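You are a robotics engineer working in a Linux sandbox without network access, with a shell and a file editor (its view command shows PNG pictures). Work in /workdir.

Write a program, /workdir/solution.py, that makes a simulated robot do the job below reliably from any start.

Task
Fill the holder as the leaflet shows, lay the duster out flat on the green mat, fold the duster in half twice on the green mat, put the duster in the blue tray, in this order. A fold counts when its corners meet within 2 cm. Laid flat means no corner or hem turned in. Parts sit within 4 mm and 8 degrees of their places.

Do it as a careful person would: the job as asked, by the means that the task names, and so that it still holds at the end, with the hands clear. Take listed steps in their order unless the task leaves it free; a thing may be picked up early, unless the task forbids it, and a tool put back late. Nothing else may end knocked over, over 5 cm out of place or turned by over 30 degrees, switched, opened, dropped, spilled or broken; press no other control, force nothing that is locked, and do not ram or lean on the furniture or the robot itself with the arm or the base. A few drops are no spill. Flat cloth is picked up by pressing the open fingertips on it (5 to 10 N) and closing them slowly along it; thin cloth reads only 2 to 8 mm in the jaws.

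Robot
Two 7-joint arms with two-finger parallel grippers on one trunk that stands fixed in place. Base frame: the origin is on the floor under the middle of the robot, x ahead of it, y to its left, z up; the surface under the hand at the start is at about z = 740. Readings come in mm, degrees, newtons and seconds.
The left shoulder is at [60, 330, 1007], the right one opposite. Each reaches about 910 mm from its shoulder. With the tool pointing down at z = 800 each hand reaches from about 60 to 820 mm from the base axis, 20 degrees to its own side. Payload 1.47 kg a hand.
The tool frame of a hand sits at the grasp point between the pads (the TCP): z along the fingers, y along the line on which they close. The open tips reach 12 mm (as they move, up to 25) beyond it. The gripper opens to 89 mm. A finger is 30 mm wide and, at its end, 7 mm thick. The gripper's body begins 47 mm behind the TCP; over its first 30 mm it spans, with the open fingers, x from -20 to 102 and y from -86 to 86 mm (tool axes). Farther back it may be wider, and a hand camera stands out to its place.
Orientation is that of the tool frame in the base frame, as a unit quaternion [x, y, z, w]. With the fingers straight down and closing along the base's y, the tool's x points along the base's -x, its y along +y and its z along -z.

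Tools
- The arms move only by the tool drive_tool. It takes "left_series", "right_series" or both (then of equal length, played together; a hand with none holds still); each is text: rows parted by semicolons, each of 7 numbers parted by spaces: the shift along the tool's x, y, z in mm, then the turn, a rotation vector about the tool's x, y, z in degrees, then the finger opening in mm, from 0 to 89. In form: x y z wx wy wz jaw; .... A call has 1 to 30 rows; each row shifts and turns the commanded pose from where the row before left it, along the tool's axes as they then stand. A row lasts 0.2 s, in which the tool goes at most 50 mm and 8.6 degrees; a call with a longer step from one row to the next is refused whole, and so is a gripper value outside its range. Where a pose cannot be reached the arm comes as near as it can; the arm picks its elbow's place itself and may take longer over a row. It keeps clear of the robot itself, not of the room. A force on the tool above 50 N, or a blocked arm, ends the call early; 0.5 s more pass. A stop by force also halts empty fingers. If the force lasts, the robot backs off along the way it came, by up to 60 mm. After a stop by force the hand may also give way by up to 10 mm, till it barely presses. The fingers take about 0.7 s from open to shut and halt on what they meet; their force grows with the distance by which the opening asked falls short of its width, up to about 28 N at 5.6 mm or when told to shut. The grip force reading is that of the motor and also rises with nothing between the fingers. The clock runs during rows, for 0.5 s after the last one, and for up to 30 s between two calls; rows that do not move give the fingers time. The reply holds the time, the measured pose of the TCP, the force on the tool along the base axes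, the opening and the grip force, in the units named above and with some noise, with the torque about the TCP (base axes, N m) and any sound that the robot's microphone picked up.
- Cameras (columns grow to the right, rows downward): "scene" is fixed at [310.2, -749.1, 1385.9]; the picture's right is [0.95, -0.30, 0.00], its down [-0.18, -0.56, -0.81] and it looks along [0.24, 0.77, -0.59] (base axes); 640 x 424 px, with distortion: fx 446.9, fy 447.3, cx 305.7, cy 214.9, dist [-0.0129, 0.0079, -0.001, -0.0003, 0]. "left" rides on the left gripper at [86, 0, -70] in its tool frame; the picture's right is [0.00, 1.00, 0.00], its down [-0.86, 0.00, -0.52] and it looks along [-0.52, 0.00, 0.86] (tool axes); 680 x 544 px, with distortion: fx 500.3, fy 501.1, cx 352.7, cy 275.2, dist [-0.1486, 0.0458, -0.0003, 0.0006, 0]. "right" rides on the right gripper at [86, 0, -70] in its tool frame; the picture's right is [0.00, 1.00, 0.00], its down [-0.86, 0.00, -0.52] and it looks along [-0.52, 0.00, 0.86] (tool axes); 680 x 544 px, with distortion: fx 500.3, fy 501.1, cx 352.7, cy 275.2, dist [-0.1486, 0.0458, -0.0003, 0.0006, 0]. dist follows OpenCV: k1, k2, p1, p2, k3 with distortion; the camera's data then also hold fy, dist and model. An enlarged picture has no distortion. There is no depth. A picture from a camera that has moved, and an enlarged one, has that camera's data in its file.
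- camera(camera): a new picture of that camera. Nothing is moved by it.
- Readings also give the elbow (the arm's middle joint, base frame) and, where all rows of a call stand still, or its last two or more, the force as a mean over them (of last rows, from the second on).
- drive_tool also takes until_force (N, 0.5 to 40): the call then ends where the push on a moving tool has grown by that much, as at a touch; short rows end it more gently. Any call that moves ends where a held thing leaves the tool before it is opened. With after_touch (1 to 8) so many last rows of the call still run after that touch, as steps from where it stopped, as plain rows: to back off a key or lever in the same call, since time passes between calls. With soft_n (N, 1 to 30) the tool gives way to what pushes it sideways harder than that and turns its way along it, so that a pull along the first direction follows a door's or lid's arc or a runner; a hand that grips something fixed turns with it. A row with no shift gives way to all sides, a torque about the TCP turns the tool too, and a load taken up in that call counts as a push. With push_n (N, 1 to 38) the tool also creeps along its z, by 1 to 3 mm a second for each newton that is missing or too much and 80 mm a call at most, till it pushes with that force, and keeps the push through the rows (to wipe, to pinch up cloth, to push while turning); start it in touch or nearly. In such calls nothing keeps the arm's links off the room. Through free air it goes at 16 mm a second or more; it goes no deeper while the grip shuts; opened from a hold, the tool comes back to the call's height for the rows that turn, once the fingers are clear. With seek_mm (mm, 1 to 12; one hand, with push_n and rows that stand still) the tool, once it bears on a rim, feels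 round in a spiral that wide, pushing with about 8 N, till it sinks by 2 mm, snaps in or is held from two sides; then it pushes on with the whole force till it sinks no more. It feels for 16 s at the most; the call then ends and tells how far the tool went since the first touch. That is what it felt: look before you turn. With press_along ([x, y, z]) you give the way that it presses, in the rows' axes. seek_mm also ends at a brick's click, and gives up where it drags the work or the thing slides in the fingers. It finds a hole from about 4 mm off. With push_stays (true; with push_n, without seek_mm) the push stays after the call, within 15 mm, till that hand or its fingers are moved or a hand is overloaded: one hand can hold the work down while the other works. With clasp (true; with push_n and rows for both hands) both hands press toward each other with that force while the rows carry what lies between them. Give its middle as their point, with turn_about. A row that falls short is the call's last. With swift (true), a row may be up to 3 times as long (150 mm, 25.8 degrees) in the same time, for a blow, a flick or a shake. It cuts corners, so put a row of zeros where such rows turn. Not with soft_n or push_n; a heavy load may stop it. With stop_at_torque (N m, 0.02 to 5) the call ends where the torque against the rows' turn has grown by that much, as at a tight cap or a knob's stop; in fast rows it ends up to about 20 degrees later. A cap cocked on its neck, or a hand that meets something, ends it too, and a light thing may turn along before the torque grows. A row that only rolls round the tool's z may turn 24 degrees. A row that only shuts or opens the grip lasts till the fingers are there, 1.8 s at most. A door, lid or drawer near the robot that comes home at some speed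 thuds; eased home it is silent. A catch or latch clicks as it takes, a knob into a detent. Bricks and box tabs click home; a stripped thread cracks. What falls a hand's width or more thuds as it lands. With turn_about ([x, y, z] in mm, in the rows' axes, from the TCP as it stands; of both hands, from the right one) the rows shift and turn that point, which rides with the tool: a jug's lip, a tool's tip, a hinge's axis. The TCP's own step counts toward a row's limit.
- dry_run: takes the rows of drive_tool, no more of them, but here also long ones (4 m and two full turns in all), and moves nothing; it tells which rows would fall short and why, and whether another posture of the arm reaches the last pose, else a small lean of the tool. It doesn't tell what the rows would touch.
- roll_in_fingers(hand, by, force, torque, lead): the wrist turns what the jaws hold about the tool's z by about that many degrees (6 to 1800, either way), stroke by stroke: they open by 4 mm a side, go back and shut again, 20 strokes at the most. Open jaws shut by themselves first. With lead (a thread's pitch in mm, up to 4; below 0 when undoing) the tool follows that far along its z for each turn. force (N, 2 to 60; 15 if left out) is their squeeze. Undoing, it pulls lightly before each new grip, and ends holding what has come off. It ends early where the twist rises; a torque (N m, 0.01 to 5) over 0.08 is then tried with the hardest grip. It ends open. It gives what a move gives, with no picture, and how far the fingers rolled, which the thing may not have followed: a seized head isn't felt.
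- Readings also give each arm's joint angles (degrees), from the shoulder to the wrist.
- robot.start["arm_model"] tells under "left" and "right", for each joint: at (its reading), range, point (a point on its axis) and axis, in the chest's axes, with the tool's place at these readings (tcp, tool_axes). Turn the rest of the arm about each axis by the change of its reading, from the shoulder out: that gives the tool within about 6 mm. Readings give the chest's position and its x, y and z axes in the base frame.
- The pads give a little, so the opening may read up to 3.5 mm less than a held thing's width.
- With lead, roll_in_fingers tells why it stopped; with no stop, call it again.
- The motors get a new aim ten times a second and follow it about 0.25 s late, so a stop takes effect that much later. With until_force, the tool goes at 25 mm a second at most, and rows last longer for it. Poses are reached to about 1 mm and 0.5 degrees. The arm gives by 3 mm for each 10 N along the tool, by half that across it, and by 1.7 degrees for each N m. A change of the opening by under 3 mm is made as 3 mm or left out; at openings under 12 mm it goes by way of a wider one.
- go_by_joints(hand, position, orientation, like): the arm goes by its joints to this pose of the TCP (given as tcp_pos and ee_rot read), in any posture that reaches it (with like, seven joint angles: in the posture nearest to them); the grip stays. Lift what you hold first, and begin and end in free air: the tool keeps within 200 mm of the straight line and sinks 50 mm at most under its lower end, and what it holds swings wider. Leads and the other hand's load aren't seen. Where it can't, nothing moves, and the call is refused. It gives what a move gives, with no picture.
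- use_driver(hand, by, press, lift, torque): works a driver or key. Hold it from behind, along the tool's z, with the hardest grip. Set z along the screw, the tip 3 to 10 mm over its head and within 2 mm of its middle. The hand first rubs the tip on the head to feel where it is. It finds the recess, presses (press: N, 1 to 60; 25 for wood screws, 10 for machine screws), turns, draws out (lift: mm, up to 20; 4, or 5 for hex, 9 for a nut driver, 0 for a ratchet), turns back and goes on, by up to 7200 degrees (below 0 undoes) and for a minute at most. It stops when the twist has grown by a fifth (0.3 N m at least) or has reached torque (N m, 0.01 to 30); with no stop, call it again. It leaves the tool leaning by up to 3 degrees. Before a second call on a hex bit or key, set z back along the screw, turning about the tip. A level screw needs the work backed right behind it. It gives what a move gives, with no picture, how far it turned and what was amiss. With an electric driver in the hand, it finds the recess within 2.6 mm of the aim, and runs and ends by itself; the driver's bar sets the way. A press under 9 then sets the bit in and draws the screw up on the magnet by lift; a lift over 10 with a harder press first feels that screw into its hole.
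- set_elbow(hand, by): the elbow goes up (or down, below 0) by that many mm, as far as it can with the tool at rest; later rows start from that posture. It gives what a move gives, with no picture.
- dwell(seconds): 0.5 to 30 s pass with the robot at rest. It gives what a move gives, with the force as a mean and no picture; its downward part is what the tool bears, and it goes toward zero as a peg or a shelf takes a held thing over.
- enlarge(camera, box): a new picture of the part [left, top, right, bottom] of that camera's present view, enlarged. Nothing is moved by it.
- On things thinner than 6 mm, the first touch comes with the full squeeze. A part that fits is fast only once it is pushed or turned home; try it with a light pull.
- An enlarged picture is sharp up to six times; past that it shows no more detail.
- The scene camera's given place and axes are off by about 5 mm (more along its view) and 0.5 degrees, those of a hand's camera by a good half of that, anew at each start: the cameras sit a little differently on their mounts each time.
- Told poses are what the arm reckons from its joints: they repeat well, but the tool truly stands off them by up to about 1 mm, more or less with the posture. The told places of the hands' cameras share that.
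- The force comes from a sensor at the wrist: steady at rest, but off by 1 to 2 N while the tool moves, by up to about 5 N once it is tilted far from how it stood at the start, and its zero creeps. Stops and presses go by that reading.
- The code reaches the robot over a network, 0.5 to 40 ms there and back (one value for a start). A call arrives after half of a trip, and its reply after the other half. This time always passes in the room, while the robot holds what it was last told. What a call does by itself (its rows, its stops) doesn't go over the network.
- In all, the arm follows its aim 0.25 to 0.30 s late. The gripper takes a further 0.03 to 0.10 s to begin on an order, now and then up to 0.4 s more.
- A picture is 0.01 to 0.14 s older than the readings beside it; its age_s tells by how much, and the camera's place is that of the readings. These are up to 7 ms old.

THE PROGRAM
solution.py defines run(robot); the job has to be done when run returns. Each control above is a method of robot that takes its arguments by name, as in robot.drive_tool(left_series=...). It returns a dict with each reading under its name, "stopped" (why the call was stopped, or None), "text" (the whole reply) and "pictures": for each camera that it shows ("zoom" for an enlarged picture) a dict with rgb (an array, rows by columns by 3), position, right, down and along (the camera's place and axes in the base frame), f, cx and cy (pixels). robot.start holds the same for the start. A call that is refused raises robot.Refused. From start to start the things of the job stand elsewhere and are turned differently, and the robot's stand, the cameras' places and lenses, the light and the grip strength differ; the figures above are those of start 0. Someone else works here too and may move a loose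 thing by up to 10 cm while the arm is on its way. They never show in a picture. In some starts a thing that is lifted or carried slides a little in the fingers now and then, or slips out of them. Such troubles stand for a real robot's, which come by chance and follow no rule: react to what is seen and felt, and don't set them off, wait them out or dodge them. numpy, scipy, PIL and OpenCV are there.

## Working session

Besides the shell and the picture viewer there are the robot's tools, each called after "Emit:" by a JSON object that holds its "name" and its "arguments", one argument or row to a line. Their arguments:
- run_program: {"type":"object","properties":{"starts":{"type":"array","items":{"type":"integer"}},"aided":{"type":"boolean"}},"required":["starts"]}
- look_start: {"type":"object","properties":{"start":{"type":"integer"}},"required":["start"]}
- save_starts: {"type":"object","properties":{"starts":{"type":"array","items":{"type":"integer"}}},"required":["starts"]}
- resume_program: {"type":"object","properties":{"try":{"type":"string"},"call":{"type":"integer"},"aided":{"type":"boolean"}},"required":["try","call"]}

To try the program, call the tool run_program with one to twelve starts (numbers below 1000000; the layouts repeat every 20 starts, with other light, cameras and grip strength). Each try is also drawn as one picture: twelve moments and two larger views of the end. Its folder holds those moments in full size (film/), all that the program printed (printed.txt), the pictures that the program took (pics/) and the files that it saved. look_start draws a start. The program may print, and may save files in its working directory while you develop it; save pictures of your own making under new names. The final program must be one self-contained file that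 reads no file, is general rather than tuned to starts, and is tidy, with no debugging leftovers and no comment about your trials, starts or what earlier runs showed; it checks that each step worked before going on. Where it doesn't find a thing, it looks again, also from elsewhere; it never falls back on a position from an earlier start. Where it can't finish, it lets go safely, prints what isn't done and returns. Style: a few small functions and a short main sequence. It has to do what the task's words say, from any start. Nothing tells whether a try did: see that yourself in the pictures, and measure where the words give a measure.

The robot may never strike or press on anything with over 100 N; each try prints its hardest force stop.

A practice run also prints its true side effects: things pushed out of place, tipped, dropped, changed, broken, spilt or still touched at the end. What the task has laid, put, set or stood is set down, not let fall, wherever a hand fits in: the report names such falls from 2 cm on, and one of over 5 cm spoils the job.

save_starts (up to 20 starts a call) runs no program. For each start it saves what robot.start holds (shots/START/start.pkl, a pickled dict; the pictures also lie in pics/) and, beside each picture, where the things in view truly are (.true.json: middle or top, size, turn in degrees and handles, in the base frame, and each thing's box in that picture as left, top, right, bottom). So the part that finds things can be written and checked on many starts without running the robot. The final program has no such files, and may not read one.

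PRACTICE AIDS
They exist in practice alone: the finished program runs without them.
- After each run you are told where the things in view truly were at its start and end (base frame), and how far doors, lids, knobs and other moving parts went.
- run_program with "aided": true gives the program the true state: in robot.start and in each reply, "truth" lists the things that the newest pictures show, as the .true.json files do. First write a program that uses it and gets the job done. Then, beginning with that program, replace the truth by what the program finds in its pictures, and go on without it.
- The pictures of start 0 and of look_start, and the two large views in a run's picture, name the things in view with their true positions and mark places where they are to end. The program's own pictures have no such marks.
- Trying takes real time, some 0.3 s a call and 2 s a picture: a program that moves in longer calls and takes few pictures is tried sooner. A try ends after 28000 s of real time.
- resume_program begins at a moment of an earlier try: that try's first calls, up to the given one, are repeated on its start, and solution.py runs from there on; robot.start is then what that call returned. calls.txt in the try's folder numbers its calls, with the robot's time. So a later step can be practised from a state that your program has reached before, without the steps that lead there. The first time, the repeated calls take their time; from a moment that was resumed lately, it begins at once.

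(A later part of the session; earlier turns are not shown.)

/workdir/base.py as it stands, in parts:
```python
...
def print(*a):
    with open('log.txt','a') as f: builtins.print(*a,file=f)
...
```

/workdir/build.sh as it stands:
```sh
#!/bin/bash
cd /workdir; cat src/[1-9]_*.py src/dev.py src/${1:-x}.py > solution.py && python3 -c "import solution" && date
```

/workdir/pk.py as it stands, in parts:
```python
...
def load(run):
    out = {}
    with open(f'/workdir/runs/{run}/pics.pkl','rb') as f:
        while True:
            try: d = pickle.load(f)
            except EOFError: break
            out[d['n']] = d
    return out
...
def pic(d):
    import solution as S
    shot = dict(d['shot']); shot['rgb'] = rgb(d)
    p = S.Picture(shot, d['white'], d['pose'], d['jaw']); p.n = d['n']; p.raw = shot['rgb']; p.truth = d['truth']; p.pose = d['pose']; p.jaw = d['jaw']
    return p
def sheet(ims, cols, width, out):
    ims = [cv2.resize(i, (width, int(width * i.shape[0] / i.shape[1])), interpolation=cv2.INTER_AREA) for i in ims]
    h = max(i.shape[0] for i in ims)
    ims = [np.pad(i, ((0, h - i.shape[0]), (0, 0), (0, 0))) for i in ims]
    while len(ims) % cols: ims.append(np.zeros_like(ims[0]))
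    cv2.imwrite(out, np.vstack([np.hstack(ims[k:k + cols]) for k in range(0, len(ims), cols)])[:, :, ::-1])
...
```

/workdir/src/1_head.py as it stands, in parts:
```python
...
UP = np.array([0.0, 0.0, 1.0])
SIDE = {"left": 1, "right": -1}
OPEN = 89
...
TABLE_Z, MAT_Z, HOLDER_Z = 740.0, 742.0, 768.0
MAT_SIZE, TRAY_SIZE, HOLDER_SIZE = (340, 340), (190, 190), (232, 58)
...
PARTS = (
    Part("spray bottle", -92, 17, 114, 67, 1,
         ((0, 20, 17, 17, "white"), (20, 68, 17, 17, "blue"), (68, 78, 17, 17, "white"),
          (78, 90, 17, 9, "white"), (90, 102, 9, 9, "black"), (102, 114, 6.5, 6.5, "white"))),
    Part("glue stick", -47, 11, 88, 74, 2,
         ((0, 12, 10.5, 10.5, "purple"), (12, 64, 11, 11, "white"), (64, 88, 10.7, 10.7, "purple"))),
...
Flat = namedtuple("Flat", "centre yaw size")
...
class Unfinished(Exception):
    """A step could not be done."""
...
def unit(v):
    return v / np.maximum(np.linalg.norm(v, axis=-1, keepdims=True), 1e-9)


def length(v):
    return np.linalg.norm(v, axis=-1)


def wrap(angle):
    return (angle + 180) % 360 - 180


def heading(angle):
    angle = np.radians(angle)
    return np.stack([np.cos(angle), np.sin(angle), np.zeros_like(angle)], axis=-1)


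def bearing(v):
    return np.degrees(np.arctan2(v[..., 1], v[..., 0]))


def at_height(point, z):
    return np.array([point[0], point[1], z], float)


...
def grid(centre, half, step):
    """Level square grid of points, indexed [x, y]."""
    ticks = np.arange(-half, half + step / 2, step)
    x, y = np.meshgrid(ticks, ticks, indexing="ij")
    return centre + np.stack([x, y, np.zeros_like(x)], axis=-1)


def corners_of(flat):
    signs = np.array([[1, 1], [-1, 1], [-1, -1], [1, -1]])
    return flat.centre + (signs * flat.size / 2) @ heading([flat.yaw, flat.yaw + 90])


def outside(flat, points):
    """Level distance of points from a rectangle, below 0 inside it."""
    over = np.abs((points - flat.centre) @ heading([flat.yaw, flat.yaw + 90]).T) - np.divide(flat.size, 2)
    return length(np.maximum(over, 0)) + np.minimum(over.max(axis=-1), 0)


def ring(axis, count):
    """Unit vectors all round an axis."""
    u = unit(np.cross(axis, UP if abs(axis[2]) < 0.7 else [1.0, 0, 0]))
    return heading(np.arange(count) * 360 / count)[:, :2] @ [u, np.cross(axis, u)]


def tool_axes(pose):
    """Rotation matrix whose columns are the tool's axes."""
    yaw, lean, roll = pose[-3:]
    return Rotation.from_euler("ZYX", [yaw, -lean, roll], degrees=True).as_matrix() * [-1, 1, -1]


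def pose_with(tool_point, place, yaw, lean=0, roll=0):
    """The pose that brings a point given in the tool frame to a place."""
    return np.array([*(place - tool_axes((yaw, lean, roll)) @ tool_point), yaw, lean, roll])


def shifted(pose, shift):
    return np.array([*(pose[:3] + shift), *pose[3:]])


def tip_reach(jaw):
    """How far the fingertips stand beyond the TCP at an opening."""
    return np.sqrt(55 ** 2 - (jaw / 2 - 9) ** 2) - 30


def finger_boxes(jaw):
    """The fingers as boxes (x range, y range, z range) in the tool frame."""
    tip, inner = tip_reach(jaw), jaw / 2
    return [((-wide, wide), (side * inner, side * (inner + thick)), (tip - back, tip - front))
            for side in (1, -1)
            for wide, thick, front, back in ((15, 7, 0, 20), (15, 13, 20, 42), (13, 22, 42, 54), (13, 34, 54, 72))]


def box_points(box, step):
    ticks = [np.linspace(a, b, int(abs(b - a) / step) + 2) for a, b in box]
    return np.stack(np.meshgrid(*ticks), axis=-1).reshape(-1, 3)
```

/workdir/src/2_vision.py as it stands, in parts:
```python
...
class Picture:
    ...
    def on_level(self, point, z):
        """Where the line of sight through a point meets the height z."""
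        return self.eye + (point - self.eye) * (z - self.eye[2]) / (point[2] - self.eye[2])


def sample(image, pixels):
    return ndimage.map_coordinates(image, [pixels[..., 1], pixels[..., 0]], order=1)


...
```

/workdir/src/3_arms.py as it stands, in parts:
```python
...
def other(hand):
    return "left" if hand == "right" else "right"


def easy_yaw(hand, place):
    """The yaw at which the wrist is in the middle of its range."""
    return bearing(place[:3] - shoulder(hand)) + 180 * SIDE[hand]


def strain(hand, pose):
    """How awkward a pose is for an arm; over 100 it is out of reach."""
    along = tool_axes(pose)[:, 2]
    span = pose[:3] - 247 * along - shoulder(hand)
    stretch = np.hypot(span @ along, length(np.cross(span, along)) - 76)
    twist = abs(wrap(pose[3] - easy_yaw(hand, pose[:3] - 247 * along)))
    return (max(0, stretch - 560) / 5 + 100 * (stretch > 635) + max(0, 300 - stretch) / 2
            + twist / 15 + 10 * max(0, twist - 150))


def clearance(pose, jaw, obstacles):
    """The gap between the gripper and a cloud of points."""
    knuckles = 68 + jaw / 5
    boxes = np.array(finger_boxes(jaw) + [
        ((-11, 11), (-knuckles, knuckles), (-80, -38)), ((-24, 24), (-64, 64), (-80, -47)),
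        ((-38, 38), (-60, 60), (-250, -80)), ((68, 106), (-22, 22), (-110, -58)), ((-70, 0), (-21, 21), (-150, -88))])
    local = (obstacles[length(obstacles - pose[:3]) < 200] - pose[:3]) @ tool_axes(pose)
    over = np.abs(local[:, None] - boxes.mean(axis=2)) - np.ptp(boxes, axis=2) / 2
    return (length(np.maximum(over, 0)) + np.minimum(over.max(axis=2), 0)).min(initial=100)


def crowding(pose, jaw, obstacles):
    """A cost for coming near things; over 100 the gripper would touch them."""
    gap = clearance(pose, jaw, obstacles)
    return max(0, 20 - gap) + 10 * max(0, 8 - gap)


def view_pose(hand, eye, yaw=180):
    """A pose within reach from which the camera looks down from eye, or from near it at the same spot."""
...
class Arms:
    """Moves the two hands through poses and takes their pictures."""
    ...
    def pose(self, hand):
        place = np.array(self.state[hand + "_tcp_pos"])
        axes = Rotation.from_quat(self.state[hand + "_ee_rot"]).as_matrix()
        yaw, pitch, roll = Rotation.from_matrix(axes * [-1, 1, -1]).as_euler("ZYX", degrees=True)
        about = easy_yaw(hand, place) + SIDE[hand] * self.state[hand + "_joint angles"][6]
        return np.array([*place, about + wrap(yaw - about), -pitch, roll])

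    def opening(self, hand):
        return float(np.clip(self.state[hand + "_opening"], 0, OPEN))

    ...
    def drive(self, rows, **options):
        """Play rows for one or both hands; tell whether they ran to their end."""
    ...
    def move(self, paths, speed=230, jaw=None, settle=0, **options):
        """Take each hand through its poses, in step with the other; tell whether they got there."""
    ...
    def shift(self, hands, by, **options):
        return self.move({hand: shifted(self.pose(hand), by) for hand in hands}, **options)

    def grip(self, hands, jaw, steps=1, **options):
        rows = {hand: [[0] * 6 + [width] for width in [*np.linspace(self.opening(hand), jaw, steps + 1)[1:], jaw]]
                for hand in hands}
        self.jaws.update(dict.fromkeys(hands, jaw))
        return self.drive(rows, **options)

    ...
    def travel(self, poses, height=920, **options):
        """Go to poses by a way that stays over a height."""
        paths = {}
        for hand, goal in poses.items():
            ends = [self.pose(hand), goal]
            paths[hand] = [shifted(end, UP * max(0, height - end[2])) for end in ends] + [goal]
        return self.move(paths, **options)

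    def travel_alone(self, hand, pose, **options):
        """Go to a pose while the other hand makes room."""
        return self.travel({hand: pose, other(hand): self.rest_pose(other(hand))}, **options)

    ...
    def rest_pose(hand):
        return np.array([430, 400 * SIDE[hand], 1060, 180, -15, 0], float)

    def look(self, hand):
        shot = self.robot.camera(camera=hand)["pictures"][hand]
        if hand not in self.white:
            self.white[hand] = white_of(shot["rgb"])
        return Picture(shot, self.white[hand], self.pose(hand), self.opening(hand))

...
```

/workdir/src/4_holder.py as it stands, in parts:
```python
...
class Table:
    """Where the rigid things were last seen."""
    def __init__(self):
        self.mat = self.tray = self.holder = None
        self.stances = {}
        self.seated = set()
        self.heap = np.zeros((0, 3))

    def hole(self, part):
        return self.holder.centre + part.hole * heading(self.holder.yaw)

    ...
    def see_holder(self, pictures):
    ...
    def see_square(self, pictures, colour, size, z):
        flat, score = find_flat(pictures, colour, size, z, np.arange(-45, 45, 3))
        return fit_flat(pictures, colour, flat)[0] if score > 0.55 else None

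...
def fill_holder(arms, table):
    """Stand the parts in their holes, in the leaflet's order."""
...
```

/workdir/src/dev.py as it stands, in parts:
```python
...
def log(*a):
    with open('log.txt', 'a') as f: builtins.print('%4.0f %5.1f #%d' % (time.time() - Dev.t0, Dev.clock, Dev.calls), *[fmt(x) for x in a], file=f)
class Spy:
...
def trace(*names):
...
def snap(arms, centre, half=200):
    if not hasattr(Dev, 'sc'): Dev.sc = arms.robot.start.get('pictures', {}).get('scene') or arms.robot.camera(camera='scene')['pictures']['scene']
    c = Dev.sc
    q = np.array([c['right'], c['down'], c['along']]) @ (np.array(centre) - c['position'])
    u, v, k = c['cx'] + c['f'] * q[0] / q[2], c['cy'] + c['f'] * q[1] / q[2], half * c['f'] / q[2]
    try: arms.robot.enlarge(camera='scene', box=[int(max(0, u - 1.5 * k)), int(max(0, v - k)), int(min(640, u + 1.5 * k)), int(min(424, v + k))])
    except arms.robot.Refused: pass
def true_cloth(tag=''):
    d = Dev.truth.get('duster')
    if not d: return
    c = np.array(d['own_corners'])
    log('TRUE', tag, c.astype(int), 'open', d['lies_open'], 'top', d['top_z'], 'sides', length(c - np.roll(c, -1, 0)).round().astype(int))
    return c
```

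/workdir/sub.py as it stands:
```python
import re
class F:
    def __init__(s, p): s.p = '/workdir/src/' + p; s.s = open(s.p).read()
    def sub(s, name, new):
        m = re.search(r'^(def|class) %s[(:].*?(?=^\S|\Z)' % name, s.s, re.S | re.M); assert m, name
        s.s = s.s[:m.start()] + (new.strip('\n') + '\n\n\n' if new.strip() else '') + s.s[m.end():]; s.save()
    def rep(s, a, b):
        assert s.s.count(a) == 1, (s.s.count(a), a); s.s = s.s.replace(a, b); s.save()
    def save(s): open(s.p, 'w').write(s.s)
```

View /workdir/v/a.jpg

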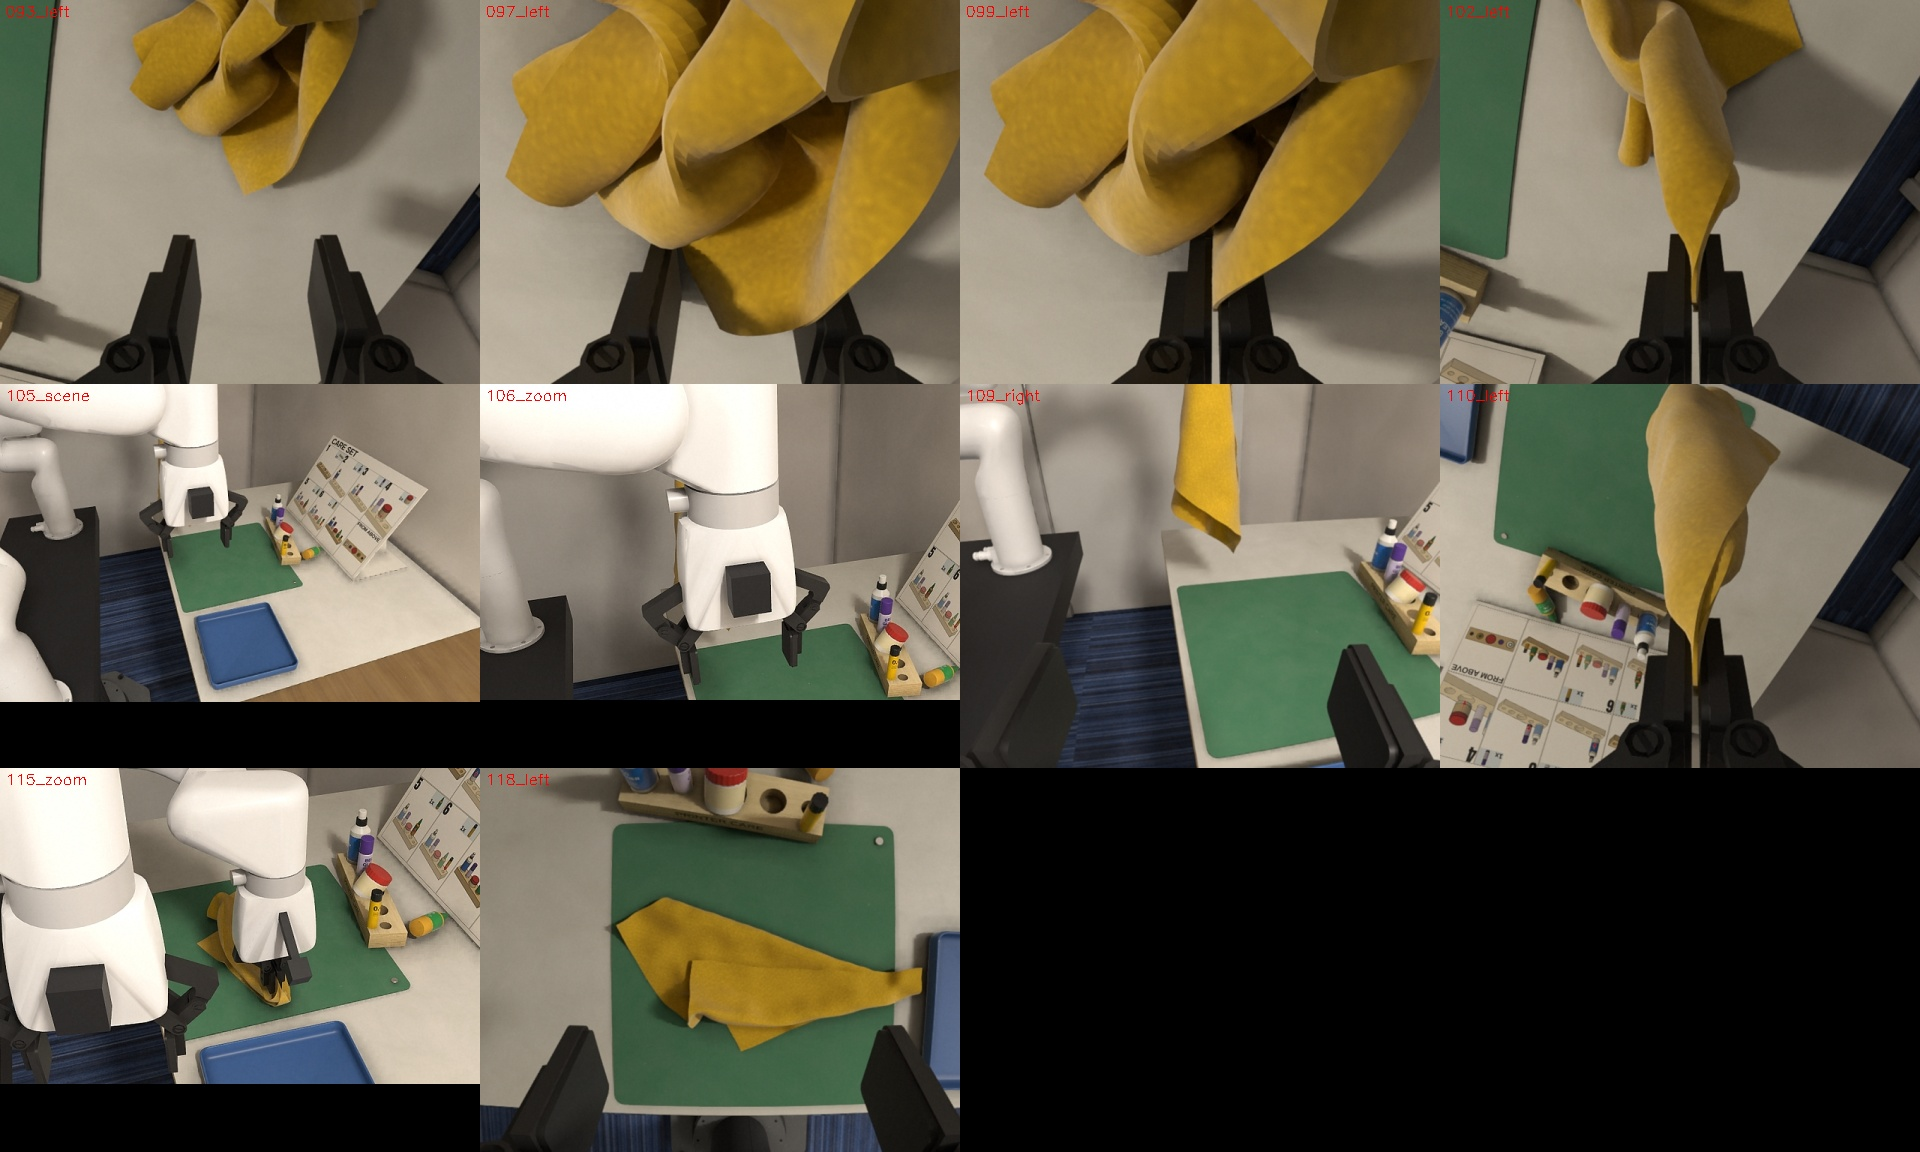

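```bash
cd /workdir; cat > t6.py <<'E'
import json, glob, numpy as np, solution as S
def layout(s):
    T = {}
    for f in glob.glob(f'shots/{s}/pics/*.true.json'):
        d = json.load(open(f)); d = d if isinstance(d, list) else d.get('things', d)
        T.update({t['name']: t for t in d if 'centre' in t})
    return T
if __name__ == '__main__':
  for s in range(20):
    T = layout(s); m = np.array(T['green mat']['centre'])
    H = S.Flat(np.array(T['wooden holder']['centre']), T['wooden holder']['yaw'], S.HOLDER_SIZE)
    Tr = S.Flat(np.array(T['blue tray']['centre']), T['blue tray']['yaw'], S.TRAY_SIZE) if 'blue tray' in T else H
    sq = S.grid(np.zeros(3), 140, 10).reshape(-1, 3); best = None
    for c in S.grid(m, 90, 5).reshape(-1, 3):
        p = sq + c; gh, gt = S.outside(H, p).min(), S.outside(Tr, p).min()
        cost = S.length(c - m) * 0.3 + 2 * max(0, 25 - gh) + 2 * max(0, 12 - gt) + 3 * max(0, m[0] - 40 - c[0]) + np.maximum(np.abs(c - m) - 30, 0).sum()
        if best is None or cost < best[0]: best = (cost, (c - m)[:2], round(gh), round(gt))
    print(s, m[:2], best[1:], 'tray', (Tr.centre - m)[:2], Tr.yaw % 90, 'heap', np.array(T['duster']['centre'][:2]) - m[:2])
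E
python3 t6.py; python3 -c "
import t6; print(t6.layout(0)['duster'])"
```

```text
{'name': 'duster', 'centre': [469.0, 250.0, 759.0], 'corners': [[364.0, 202.0, 741.0], [453.0, 179.0, 751.0], [576.0, 292.0, 756.0], [402.0, 295.0, 748.0]], 'top_z': 811.0, 'own_corners': [[576.0, 292.0, 756.0], [538.0, 220.0, 758.0], [364.0, 202.0, 741.0], [465.0, 319.0, 741.0]], 'lies_open': 0.24, 'box': [129, -26, 370, 173]}Traceback (most recent call last):
  File "/workdir/t6.py", line 10, in <module>
    T = layout(s); m = np.array(T['green mat']['centre'])
                                ~^^^^^^^^^^^^^
KeyError: 'green mat'
```

```bash
cd /workdir; python3 - <<'E'
import json,glob
for f in glob.glob('shots/0/pics/*.true.json'):
    d=json.load(open(f)); d = d if isinstance(d, list) else d.get('things', d)
    print([t for t in d if t['name'] in ('green mat','blue tray')])
E
```

```text
[{'name': 'green mat', 'top': [547.0, 2.0, 742.0], 'size': [340.0, 340.0], 'yaw': -90.0}, {'name': 'blue tray', 'top': [491.0, -302.0, 744.0], 'size': [182.0, 182.0], 'yaw': -92.0}, {'name': 'blue tray', 'centre': [491.0, -302.0, 751.0], 'size': [190.0, 190.0, 22.0], 'yaw': -92.0, 'tilt': 0, 'foot_top_z': [740.0, 762.0], 'box': [261, 291, 397, 408]}]
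[{'name': 'green mat', 'top': [547.0, 2.0, 742.0], 'size': [340.0, 340.0], 'yaw': -90.0}, {'name': 'blue tray', 'top': [491.0, -302.0, 744.0], 'size': [182.0, 182.0], 'yaw': -92.0}, {'name': 'blue tray', 'centre': [491.0, -302.0, 751.0], 'size': [190.0, 190.0, 22.0], 'yaw': -92.0, 'tilt': 0, 'foot_top_z': [740.0, 762.0], 'box': [-12, 122, 211, 333]}]
[{'name': 'green mat', 'top': [547.0, 2.0, 742.0], 'size': [340.0, 340.0], 'yaw': -90.0}, {'name': 'blue tray', 'top': [491.0, -302.0, 744.0], 'size': [182.0, 182.0], 'yaw': -92.0}, {'name': 'blue tray', 'centre': [491.0, -302.0, 751.0], 'size': [190.0, 190.0, 22.0], 'yaw': -92.0, 'tilt': 0, 'foot_top_z': [740.0, 762.0]}]
```

```bash
cd /workdir; sed -i "s/T.update({t\['name'\]: t for t in d if 'centre' in t})/T.update({t['name']: dict(t, centre=t.get('centre', t.get('top'))) for t in d})/" t6.py; python3 t6.py
```

```text
0 [547.   2.] (array([-40.,  -5.]), 23, 61) tray [ -56. -304.] 88.0 heap [-78. 248.]
1 [447.   2.] (array([-10.,  60.]), 29, 11) tray [ -75. -186.] 0.0 heap [ -6. 279.]
2 [ 497. -148.] (array([0., 0.]), 48, 35) tray [  -1. -287.] 78.0 heap [  9. 315.]
3 [497. -48.] (array([-20.,  30.]), 58, 12) tray [  77. -221.] 5.0 heap [  1. 266.]
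4 [447.  52.] (array([0., 0.]), 98, 50) tray [ -29. -294.] 84.0 heap [ 15. 325.]
5 [ 497. -148.] (array([0., 0.]), 42, 50) tray [ -42. -294.] 6.0 heap [ -4. 316.]
6 [497. -48.] (array([-40.,   0.]), 13, 79) tray [ -41. -316.] 89.0 heap [-60. 327.]
7 [397. -98.] (array([-25., -15.]), 25, 22) tray [  33. -273.] 1.0 heap [-38. 304.]
8 [447.   2.] (array([-15., -10.]), 27, 44) tray [  78. -294.] 5.0 heap [-47. 216.]
9 [547.  52.] (array([-20.,   0.]), 26, 62) tray [ -24. -297.] 0.0 heap [-18. 310.]
10 [547.  52.] (array([-5.,  0.]), -26, 70) tray [ -26. -311.] 86.0 heap [-57. 247.]
11 [447. -98.] (array([-30.,   0.]), 27, 43) tray [ -14. -281.] 2.0 heap [-73. 310.]
12 [547. -98.] (array([-40.,   0.]), 9, 60) tray [ -42. -297.] 1.0 heap [-36. 360.]
13 [397.  52.] (array([-40.,  35.]), 24, 92) tray [ -50. -301.] 6.0 heap [-50. 307.]
14 [447. -48.] (array([-40.,   0.]), 20, 33) tray [ -39. -283.] 10.0 heap [-34. 355.]
15 [497. -98.] (array([-10.,   0.]), 26, 62) tray [  -1. -300.] 88.0 heap [-46. 311.]
16 [547. -48.] (array([0., 0.]), 43, 55) tray [   1. -299.] 6.0 heap [-23. 312.]
17 [547. -48.] (array([0., 0.]), 44, 64) tray [  48. -301.] 1.0 heap [-54. 327.]
18 [497. -98.] (array([0., 0.]), 30, 50) tray [  28. -297.] 82.0 heap [ 10. 282.]
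19 [397. -48.] (array([-35.,  30.]), 25, 79) tray [  12. -289.] 87.0 heap [-36. 295.]
```

```bash
cd /workdir; cat > src/5_cloth.py <<'E'
# ---------------------------------------------------------------- seeing the duster

DUSTER = 275
CLOTH_Z = 746.0
Corner = namedtuple("Corner", "tip inward angle sides")
Cloth = namedtuple("Cloth", "outline centre area corners whole")


def outline_corners(outline):
    """The pointed places of a closed outline that runs anticlockwise in steps of 1 mm."""
    before, after = np.roll(outline, 22, axis=0) - outline, np.roll(outline, -22, axis=0) - outline
    angles = (bearing(before) - bearing(after)) % 360
    corners = []
    for k in np.flatnonzero((angles < 128) & (angles == ndimage.minimum_filter1d(angles, 41, mode="wrap"))):
        sides = []
        for way in (1, -1):
            run = outline[(k + way * np.arange(4, 400)) % len(outline)] - outline[k]
            straight = [n for n in range(20, len(run), 6) if np.abs(np.cross(run[:n], unit(run[n]))[:, 2]).max() < 2 + n / 30]
            sides.append(run[max(straight, default=15)])
        corners.append(Corner(outline[k], bearing(after[k]) + angles[k] / 2, angles[k], np.array(sides)))
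    return corners


def see_cloth(picture, table, z=CLOTH_Z):
    """The duster's outline on the table as one picture shows it, or None."""
    points = grid(picture.on_level(picture.eye + picture.axes[2], z), 380, 1)
    pixels = picture.pixels(points)
    shown = picture.clear.copy()
    holder = [corners_of(table.holder._replace(size=np.add(HOLDER_SIZE, 6))) - depth * UP for depth in (0, 28)]
    solids = [np.vstack(holder)] + [np.vstack([table.hole(part) + ring(UP, 12) * (part.radius + 6) + level * UP
                                               for level in (0, part.height - 12)]) for part in PARTS]
    for solid in solids:
        cv2.fillConvexPoly(shown, cv2.convexHull(picture.pixels(solid).astype(np.int32)), 0)
    mask = ndimage.binary_opening(sample(picture.colours["yellow"] * shown, pixels) > 0.5, iterations=1)
    contours, _ = cv2.findContours(mask.T.astype(np.uint8), cv2.RETR_EXTERNAL, cv2.CHAIN_APPROX_NONE)
    contour = max(contours, key=cv2.contourArea, default=None)
    if contour is None or cv2.contourArea(contour) < 2500:
        return None
    cells = contour[::1 if cv2.contourArea(contour, True) > 0 else -1, 0]
    hidden = ndimage.binary_dilation(sample(picture.clear, pixels) < 0.5, iterations=3)[tuple(cells.T)]
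    rim = ndimage.gaussian_filter1d(points[tuple(cells.T)], 1.2, axis=0, mode="wrap")
    along = np.r_[0, np.cumsum(length(np.diff(rim, axis=0)))]
    outline = np.stack([np.interp(np.arange(along[-1]), along, column) for column in rim.T], axis=1)
    corners = [corner for corner in outline_corners(outline) if length(rim[hidden] - corner.tip).min(initial=99) > 12]
    moments = cv2.moments(contour)
    centre = points[0, 0] + [moments["m10"] / moments["m00"], moments["m01"] / moments["m00"], 0]
    return Cloth(outline, centre, moments["m00"], corners, hidden.sum() < 10)


def look_at_cloth(arms, table):
    """Look down on the whole duster, from as many places as it takes."""
    aims = [table.mat.centre + [x, y, 0] for x, y in ((0, 0), (0, 280), (0, -280), (-120, 0), (150, 150))]
    aim, cloth = table.duster, None
    for height in (470, 560, 560, 560, 560, 560, 560):
        hand = "left" if aim[1] > 0 else "right"
        arms.travel_alone(hand, view_pose(hand, at_height(aim, TABLE_Z + height) - [0.19 * height, 0, 0]),
                          jaw=OPEN, settle=1)
        cloth = see_cloth(arms.look(hand), table)
        aim = cloth.centre if cloth else aims[0]
        aims = aims[1:] + aims[:1]
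        if cloth and (cloth.whole or height > 500 and length(aim - table.duster) < 15):
            table.duster = aim
            return cloth
        table.duster = aim
    raise Unfinished("the duster was not found")


# ---------------------------------------------------------------- handling the duster

PINCH = 40


def pinch_pose(place, yaw, lean=0):
    return pose_with([0, 0, tip_reach(PINCH)], place, yaw, lean)


def hand_points(pose):
    return pose[:3] + np.vstack([box_points(box, 45) for box in gripper_boxes(PINCH)[8:]]) @ tool_axes(pose).T


def stage_cost(poses, obstacles):
    """How awkward it is for the hands to stand at these poses together."""
    cost = sum(strain(hand, pose) + crowding(pose, PINCH, obstacles) for hand, pose in poses.items())
    if len(poses) == 2:
        cost += 4 * max(0, 45 - clearance(poses["left"], PINCH, hand_points(poses["right"])))
    return cost


def turn_cost(hand, poses):
    """A cost for a hand that would have to turn the long way round between poses."""
    yaws = [easy_yaw(hand, pose) + wrap(pose[3] - easy_yaw(hand, pose)) for pose in poses]
    return 200 * (np.abs(np.diff(yaws)) > 180).sum()


def pinch(arms, poses, above=25, jaw=PINCH, force=6):
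    """Press the open fingertips on the cloth and close them; tell whether every hand holds some."""
    hands = list(poses)
    overs = {hand: shifted(poses[hand], above * UP) if hand in poses else arms.rest_pose(hand) for hand in SIDE}
    arms.travel(overs, 900, jaw=jaw)
    arms.move({hand: shifted(pose, (TABLE_Z + tip_reach(jaw) - 6 - pose[2]) * UP) for hand, pose in poses.items()},
              speed=25, until_force=3)
    arms.drive({hand: [[0] * 6 + [jaw]] * 4 for hand in hands}, push_n=force)
    arms.grip(hands, 0, steps=8, push_n=force)
    arms.shift(hands, 25 * UP, speed=60)
    return holds_cloth(arms, hands)


def holds_cloth(arms, hands):
    return all(arms.opening(hand) > 0.6 for hand in hands)


def release(arms, hands, jaw=30):
    arms.grip(hands, jaw, steps=3)
    arms.shift(hands, 60 * UP, speed=100)


def laying_place(table):
    """The middle of the free square, as much on the mat as can be, where the duster is to lie."""
    edge = box_points(((-DUSTER / 2, DUSTER / 2),) * 2 + ((0, 0),), 15)
    shifts = grid(np.zeros(3), 90, 5).reshape(-1, 3)
    places = table.mat.centre + shifts
    holder, tray = (outside(flat, places[:, None] + edge).min(axis=1) for flat in (table.holder, table.tray))
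    off_mat = np.maximum(np.abs(shifts) - (MAT_SIZE[0] - DUSTER) / 2, 0)
    cost = (0.2 * length(shifts) + off_mat.sum(axis=1) + 4 * np.maximum(off_mat[:, 0] - 12, 0)
            + 0.5 * np.maximum(55 - holder, 0) + 6 * np.maximum(14 - holder, 0) + 4 * np.maximum(16 - tray, 0))
    return at_height(places[np.argmin(cost)], CLOTH_Z)


def drag_out(arms, table, corner, turn=0):
    """Lift the duster by one corner and trail it across the mat."""
    obstacles, place = table.obstacles(), laying_place(table)
    plans = []
    for hand, flip in product(SIDE, (0, 180)):
        grasp = pinch_pose(corner.tip + 20 * heading(corner.inward), corner.inward + flip + turn)
        end = pinch_pose(place + [-20, 215, 12], -90 + flip + turn)
        plans.append((stage_cost({hand: grasp}, obstacles) + stage_cost({hand: end}, obstacles), hand, grasp, end))
    _, hand, grasp, end = min(plans, key=lambda plan: plan[0])
    if pinch(arms, {hand: grasp}, 50):
        start = shifted(end, [0, -300, 400])
        high = shifted(grasp, at_height(table.duster - grasp[:3], 400))
        arms.move({hand: [high, start], other(hand): [arms.rest_pose(other(hand))] * 2}, speed=170, settle=3)
        arms.move({hand: [shifted(end, [0, -300, 360]), shifted(end, [0, -30, 15]), end]}, speed=130)
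    release(arms, [hand])


def plan_spread(table, corners, turn):
    """The cost and the stages of the best way to take two corners and hold them over the mat."""
    obstacles, place = table.obstacles(), laying_place(table)
    plans = []
    for pair, flips in product(permutations(corners), product((0, 180), repeat=2)):
        apart = pair[0].tip - pair[1].tip
        if apart[1] < -0.2 * length(apart):
            continue
        stages = [{}, {}, {}]
        for (hand, side), corner, flip in zip(SIDE.items(), pair, flips):
            flip += side * turn
            stages[0][hand] = pinch_pose(corner.tip + 22 * heading(corner.inward), corner.inward + flip)
            stages[1][hand] = pinch_pose(place + [-100, side * (length(apart) / 2 - 25), 300], flip - side * 135)
            stages[2][hand] = pinch_pose(place + np.array([1, side, 0]) * (DUSTER / 2 - 16), flip - side * 135)
        cost = sum(stage_cost(stage, obstacles) for stage in stages)
        plans.append((cost + sum(turn_cost(hand, [stage[hand] for stage in stages]) for hand in SIDE), stages))
    return min(plans, key=lambda plan: plan[0])


def span(arms):
    return length(arms.pose("left")[:3] - arms.pose("right")[:3])


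def part_hands(arms, by, **options):
    return arms.move({hand: shifted(arms.pose(hand), [0, side * by / 2, 0]) for hand, side in SIDE.items()}, **options)


def spread(arms, table, stages):
    """Lift the duster by two corners, pull it taut and trail it onto the mat."""
    grasps, highs, ends = stages
    if pinch(arms, grasps):
        arms.move({hand: [shifted(arms.pose(hand), 120 * UP), highs[hand]] for hand in SIDE}, speed=130, settle=2)
        snap(arms, highs['left'][:3] - [0, 120, 150])
        part_hands(arms, 1.45 * DUSTER - span(arms), speed=9, until_force=2)
        log('TAUT', span(arms), arms.opening('left'), arms.opening('right'))
        part_hands(arms, -4)
        snap(arms, highs['left'][:3] - [0, 120, 150])
        wide = span(arms) / 2 - (DUSTER / 2 - 16)
        way = [(-DUSTER - 40, DUSTER + 15), (-DUSTER - 20, DUSTER - 25), (-40, 25), (0, 4)]
        arms.move({hand: [shifted(ends[hand], [x, side * wide, z]) for x, z in way[:1]] for hand, side in SIDE.items()},
                  speed=110, settle=3)
        arms.move({hand: [shifted(ends[hand], [x, side * wide, z]) for x, z in way[1:]] for hand, side in SIDE.items()},
                  speed=110)
        arms.look('left'), arms.look('right')
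    release(arms, SIDE)


E
python3 - <<'E'
from sub import F
f = F('3_arms.py')
f.sub('clearance', '''
def gripper_boxes(jaw):
    """The fingers, knuckles, body, camera and plug as boxes in the tool frame."""
    knuckles = 68 + jaw / 5
    return np.array(finger_boxes(jaw) + [
        ((-11, 11), (-knuckles, knuckles), (-80, -38)), ((-24, 24), (-64, 64), (-80, -47)),
        ((-38, 38), (-60, 60), (-250, -80)), ((68, 106), (-22, 22), (-110, -58)), ((-70, 0), (-21, 21), (-150, -88))])


def clearance(pose, jaw, obstacles):
    """The gap between the gripper and a cloud of points."""
    boxes = gripper_boxes(jaw)
    local = (obstacles[length(obstacles - pose[:3]) < 260] - pose[:3]) @ tool_axes(pose)
    over = np.abs(local[:, None] - boxes.mean(axis=2)) - np.ptp(boxes, axis=2) / 2
    return (length(np.maximum(over, 0)) + np.minimum(over.max(axis=2), 0)).min(initial=100)
''')
f = F('4_holder.py')
f.rep("self.mat = self.tray = self.holder = None", "self.mat = self.tray = self.holder = self.duster = None")
E
cat > src/x.py <<'E'
trace('fit_flat', 'take', 'see_held', 'see_hole', 'insert', 'seat', 'turn_up', 'check_holder', 'Table.see_holder', 'Table.see_part', 'pinch', 'plan_spread', 'laying_place')
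def run(robot):
    arms = Arms(Spy(robot)); table = Table()
    try:
        fill_holder(arms, table)
        log('HOLDER DONE')
        table.duster = table.heap.mean(axis=0); table.heap = np.zeros((0, 3))
        rng = np.random.default_rng(int(table.duster[1] * 100))
        for it in range(6):
            cloth = look_at_cloth(arms, table)
            own = true_cloth(it)
            idx = [int(np.argmin(length(own[:, :2] - c.tip[:2]))) if length(own[:, :2] - c.tip[:2]).min() < 18 else None for c in cloth.corners]
            log('CLOTH', cloth.area / DUSTER ** 2, [(c.tip[:2], int(c.angle), i) for c, i in zip(cloth.corners, idx)])
            true = [(c, i) for c, i in zip(cloth.corners, idx) if i is not None]
            turn = [0, 90, 45][rng.integers(3)]
            plans = [plan_spread(table, (a, b), turn) for (a, i), (b, j) in combinations(true, 2) if (i - j) % 2]
            plans = sorted([p for p in plans if p[0] < 260], key=lambda p: p[0] + p[1][0]['left'][0] + p[1][0]['right'][0])
            if plans:
                log('ACT spread', turn); spread(arms, table, plans[0][1])
            else:
                log('ACT drag'); drag_out(arms, table, true[rng.integers(len(true))][0] if true else cloth.corners[0])
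        look_at_cloth(arms, table); true_cloth('end')
    except Exception:
        import traceback; log(traceback.format_exc())
    log('DONE')
E
./build.sh; cat > t7.py <<'E'
import pk, solution as S, numpy as np, time, cv2
ims=[]
for s in (20,21,23,30,33,39):
    D = pk.load(f'006_start{s}'); P = [pk.pic(D[n]) for n in (1,2,3,4)]; T = D[4]['truth']
    t = S.Table(); t.mat = t.see_square(P[:2], 'mat', S.MAT_SIZE, S.MAT_Z); t.see_holder(P); t.tray = t.see_square(P, "blue", S.TRAY_SIZE, 760)
    t0=time.time(); c = S.see_cloth(P[2], t); t1=time.time()
    print(s, c.area, c.whole, t1-t0, S.laying_place(t) - t.mat.centre)
    pl=S.laying_place(t); cs=[S.Corner(pl+[-137,137,0],-45,90,0), S.Corner(pl+[-137,-137,0],45,90,0)]
    for turn in (0,90,45):
        t0=time.time(); cost, st = S.plan_spread(t, cs, turn); print('  ', turn, round(cost), [int(x[h][3]) for x in st for h in x], [round(S.stage_cost(x, t.obstacles())) for x in st], round(time.time()-t0,1))
    im = P[2].raw.copy(); cv2.polylines(im, [P[2].pixels(c.outline).astype(np.int32)], True, (255,0,0), 1)
    for k in c.corners: cv2.line(im, *[tuple(P[2].pixels(q).astype(int)) for q in (k.tip, k.tip+20*S.heading(k.inward))], (0,0,255), 2)
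    for q in T['duster']['own_corners']: cv2.circle(im, tuple(P[2].pixels(np.array(q)).astype(int)), 4, (0,255,0), 1)
    u,v = P[2].pixels(c.centre).astype(int); ims.append(im[max(0,v-150):v+150, max(0,u-150):u+150])
pk.sheet(ims, 3, 500, 'v/a.jpg')
E
python3 t7.py
```

```text
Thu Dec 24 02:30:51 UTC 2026
20 18096.5 True 0.212632417678833 [-30.   -5.    4.4]
   0 39 [135, 225, 45, 315, 45, 315] [2, 22, 15] 0.3
   90 24 [225, 135, 135, 225, 135, 225] [10, 10, 3] 0.3
   45 209 [180, 180, 90, 270, 90, 270] [4, 140, 65] 0.4
21 19007.0 True 0.09561777114868164 [-30.   65.    5.1]
   0 144 [135, 225, 45, 315, 45, 315] [108, 21, 15] 0.2
   90 127 [225, 135, 135, 225, 135, 225] [115, 9, 3] 0.2
   45 314 [180, 180, 90, 270, 90, 270] [110, 139, 65] 0.2
23 17938.0 True 0.0992429256439209 [-25.   30.    4.6]
   0 114 [135, 225, 45, 315, 45, 315] [23, 21, 69] 0.2
   90 101 [225, 135, 135, 225, 135, 225] [33, 9, 59] 0.2
   45 235 [180, 180, 90, 270, 90, 270] [27, 139, 69] 0.2
30 18774.5 True 0.1497328281402588 [  5.  -75.    4.6]
   0 315 [135, 225, 45, 315, 45, 315] [136, 22, 158] 0.3
   90 211 [225, 135, 135, 225, 135, 225] [54, 10, 147] 0.3
   45 356 [180, 180, 90, 270, 90, 270] [137, 140, 78] 0.3
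33 14609.0 False 0.10751914978027344 [-30.  30.   5.]
   0 129 [135, 225, 45, 315, 45, 315] [94, 20, 15] 0.3
   90 179 [225, 135, 135, 225, 135, 225] [104, 10, 65] 0.2
   45 354 [180, 180, 90, 270, 90, 270] [98, 138, 118] 0.2
39 16541.0 False 0.10609173774719238 [-30.    5.    4.7]
   0 148 [135, 225, 45, 315, 45, 315] [94, 20, 34] 0.2
   90 160 [225, 135, 135, 225, 135, 225] [105, 9, 47] 0.2
   45 366 [180, 180, 90, 270, 90, 270] [99, 138, 129] 0.2
```

View /workdir/v/a.jpg

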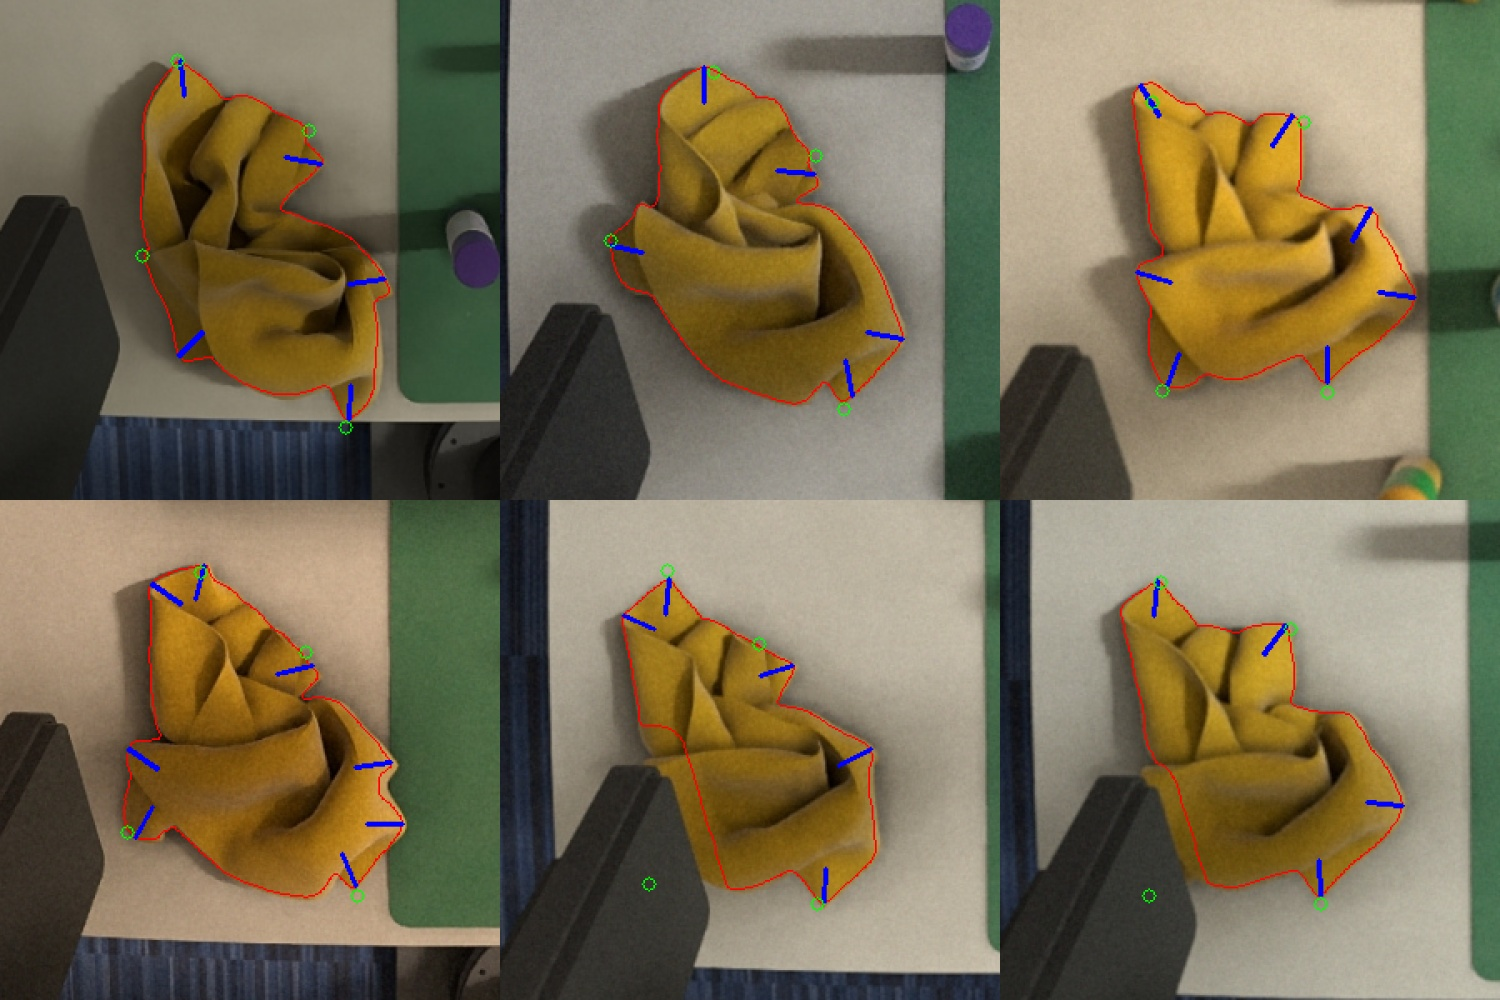

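```bash
cd /workdir; python3 - <<'E'
from sub import F
f = F('3_arms.py'); f.rep("max(0, 300 - stretch) / 2", "max(0, 240 - stretch) / 3")
f = F('5_cloth.py')
f.rep('''            flip += side * turn
            stages[0][hand] = pinch_pose(corner.tip + 22 * heading(corner.inward), corner.inward + flip)
            stages[1][hand] = pinch_pose(place + [-100, side * (length(apart) / 2 - 25), 300], flip - side * 135)
            stages[2][hand] = pinch_pose(place + np.array([1, side, 0]) * (DUSTER / 2 - 16), flip - side * 135)
''', '''            sense = np.sign(wrap(corner.inward - bearing(-side * apart)))
            yaw = flip - side * 90 + sense * (45 - turn)
            stages[0][hand] = pinch_pose(corner.tip + 22 * heading(corner.inward), corner.inward + flip - sense * turn)
            stages[1][hand] = pinch_pose(place + [-100, side * max(100, length(apart) / 2 - 25), 300], yaw)
            stages[2][hand] = pinch_pose(place + np.array([1, side, 0]) * (DUSTER / 2 - 16), yaw)
''')
f = F('x.py')
f.rep("key=lambda p: p[0] + p[1][0]['left'][0] + p[1][0]['right'][0])", "key=lambda p: p[0] + 60 * rng.random())")
f.rep("p[0] < 260", "p[0] < 200")
E
./build.sh
```

```text
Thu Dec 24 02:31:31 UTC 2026
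```

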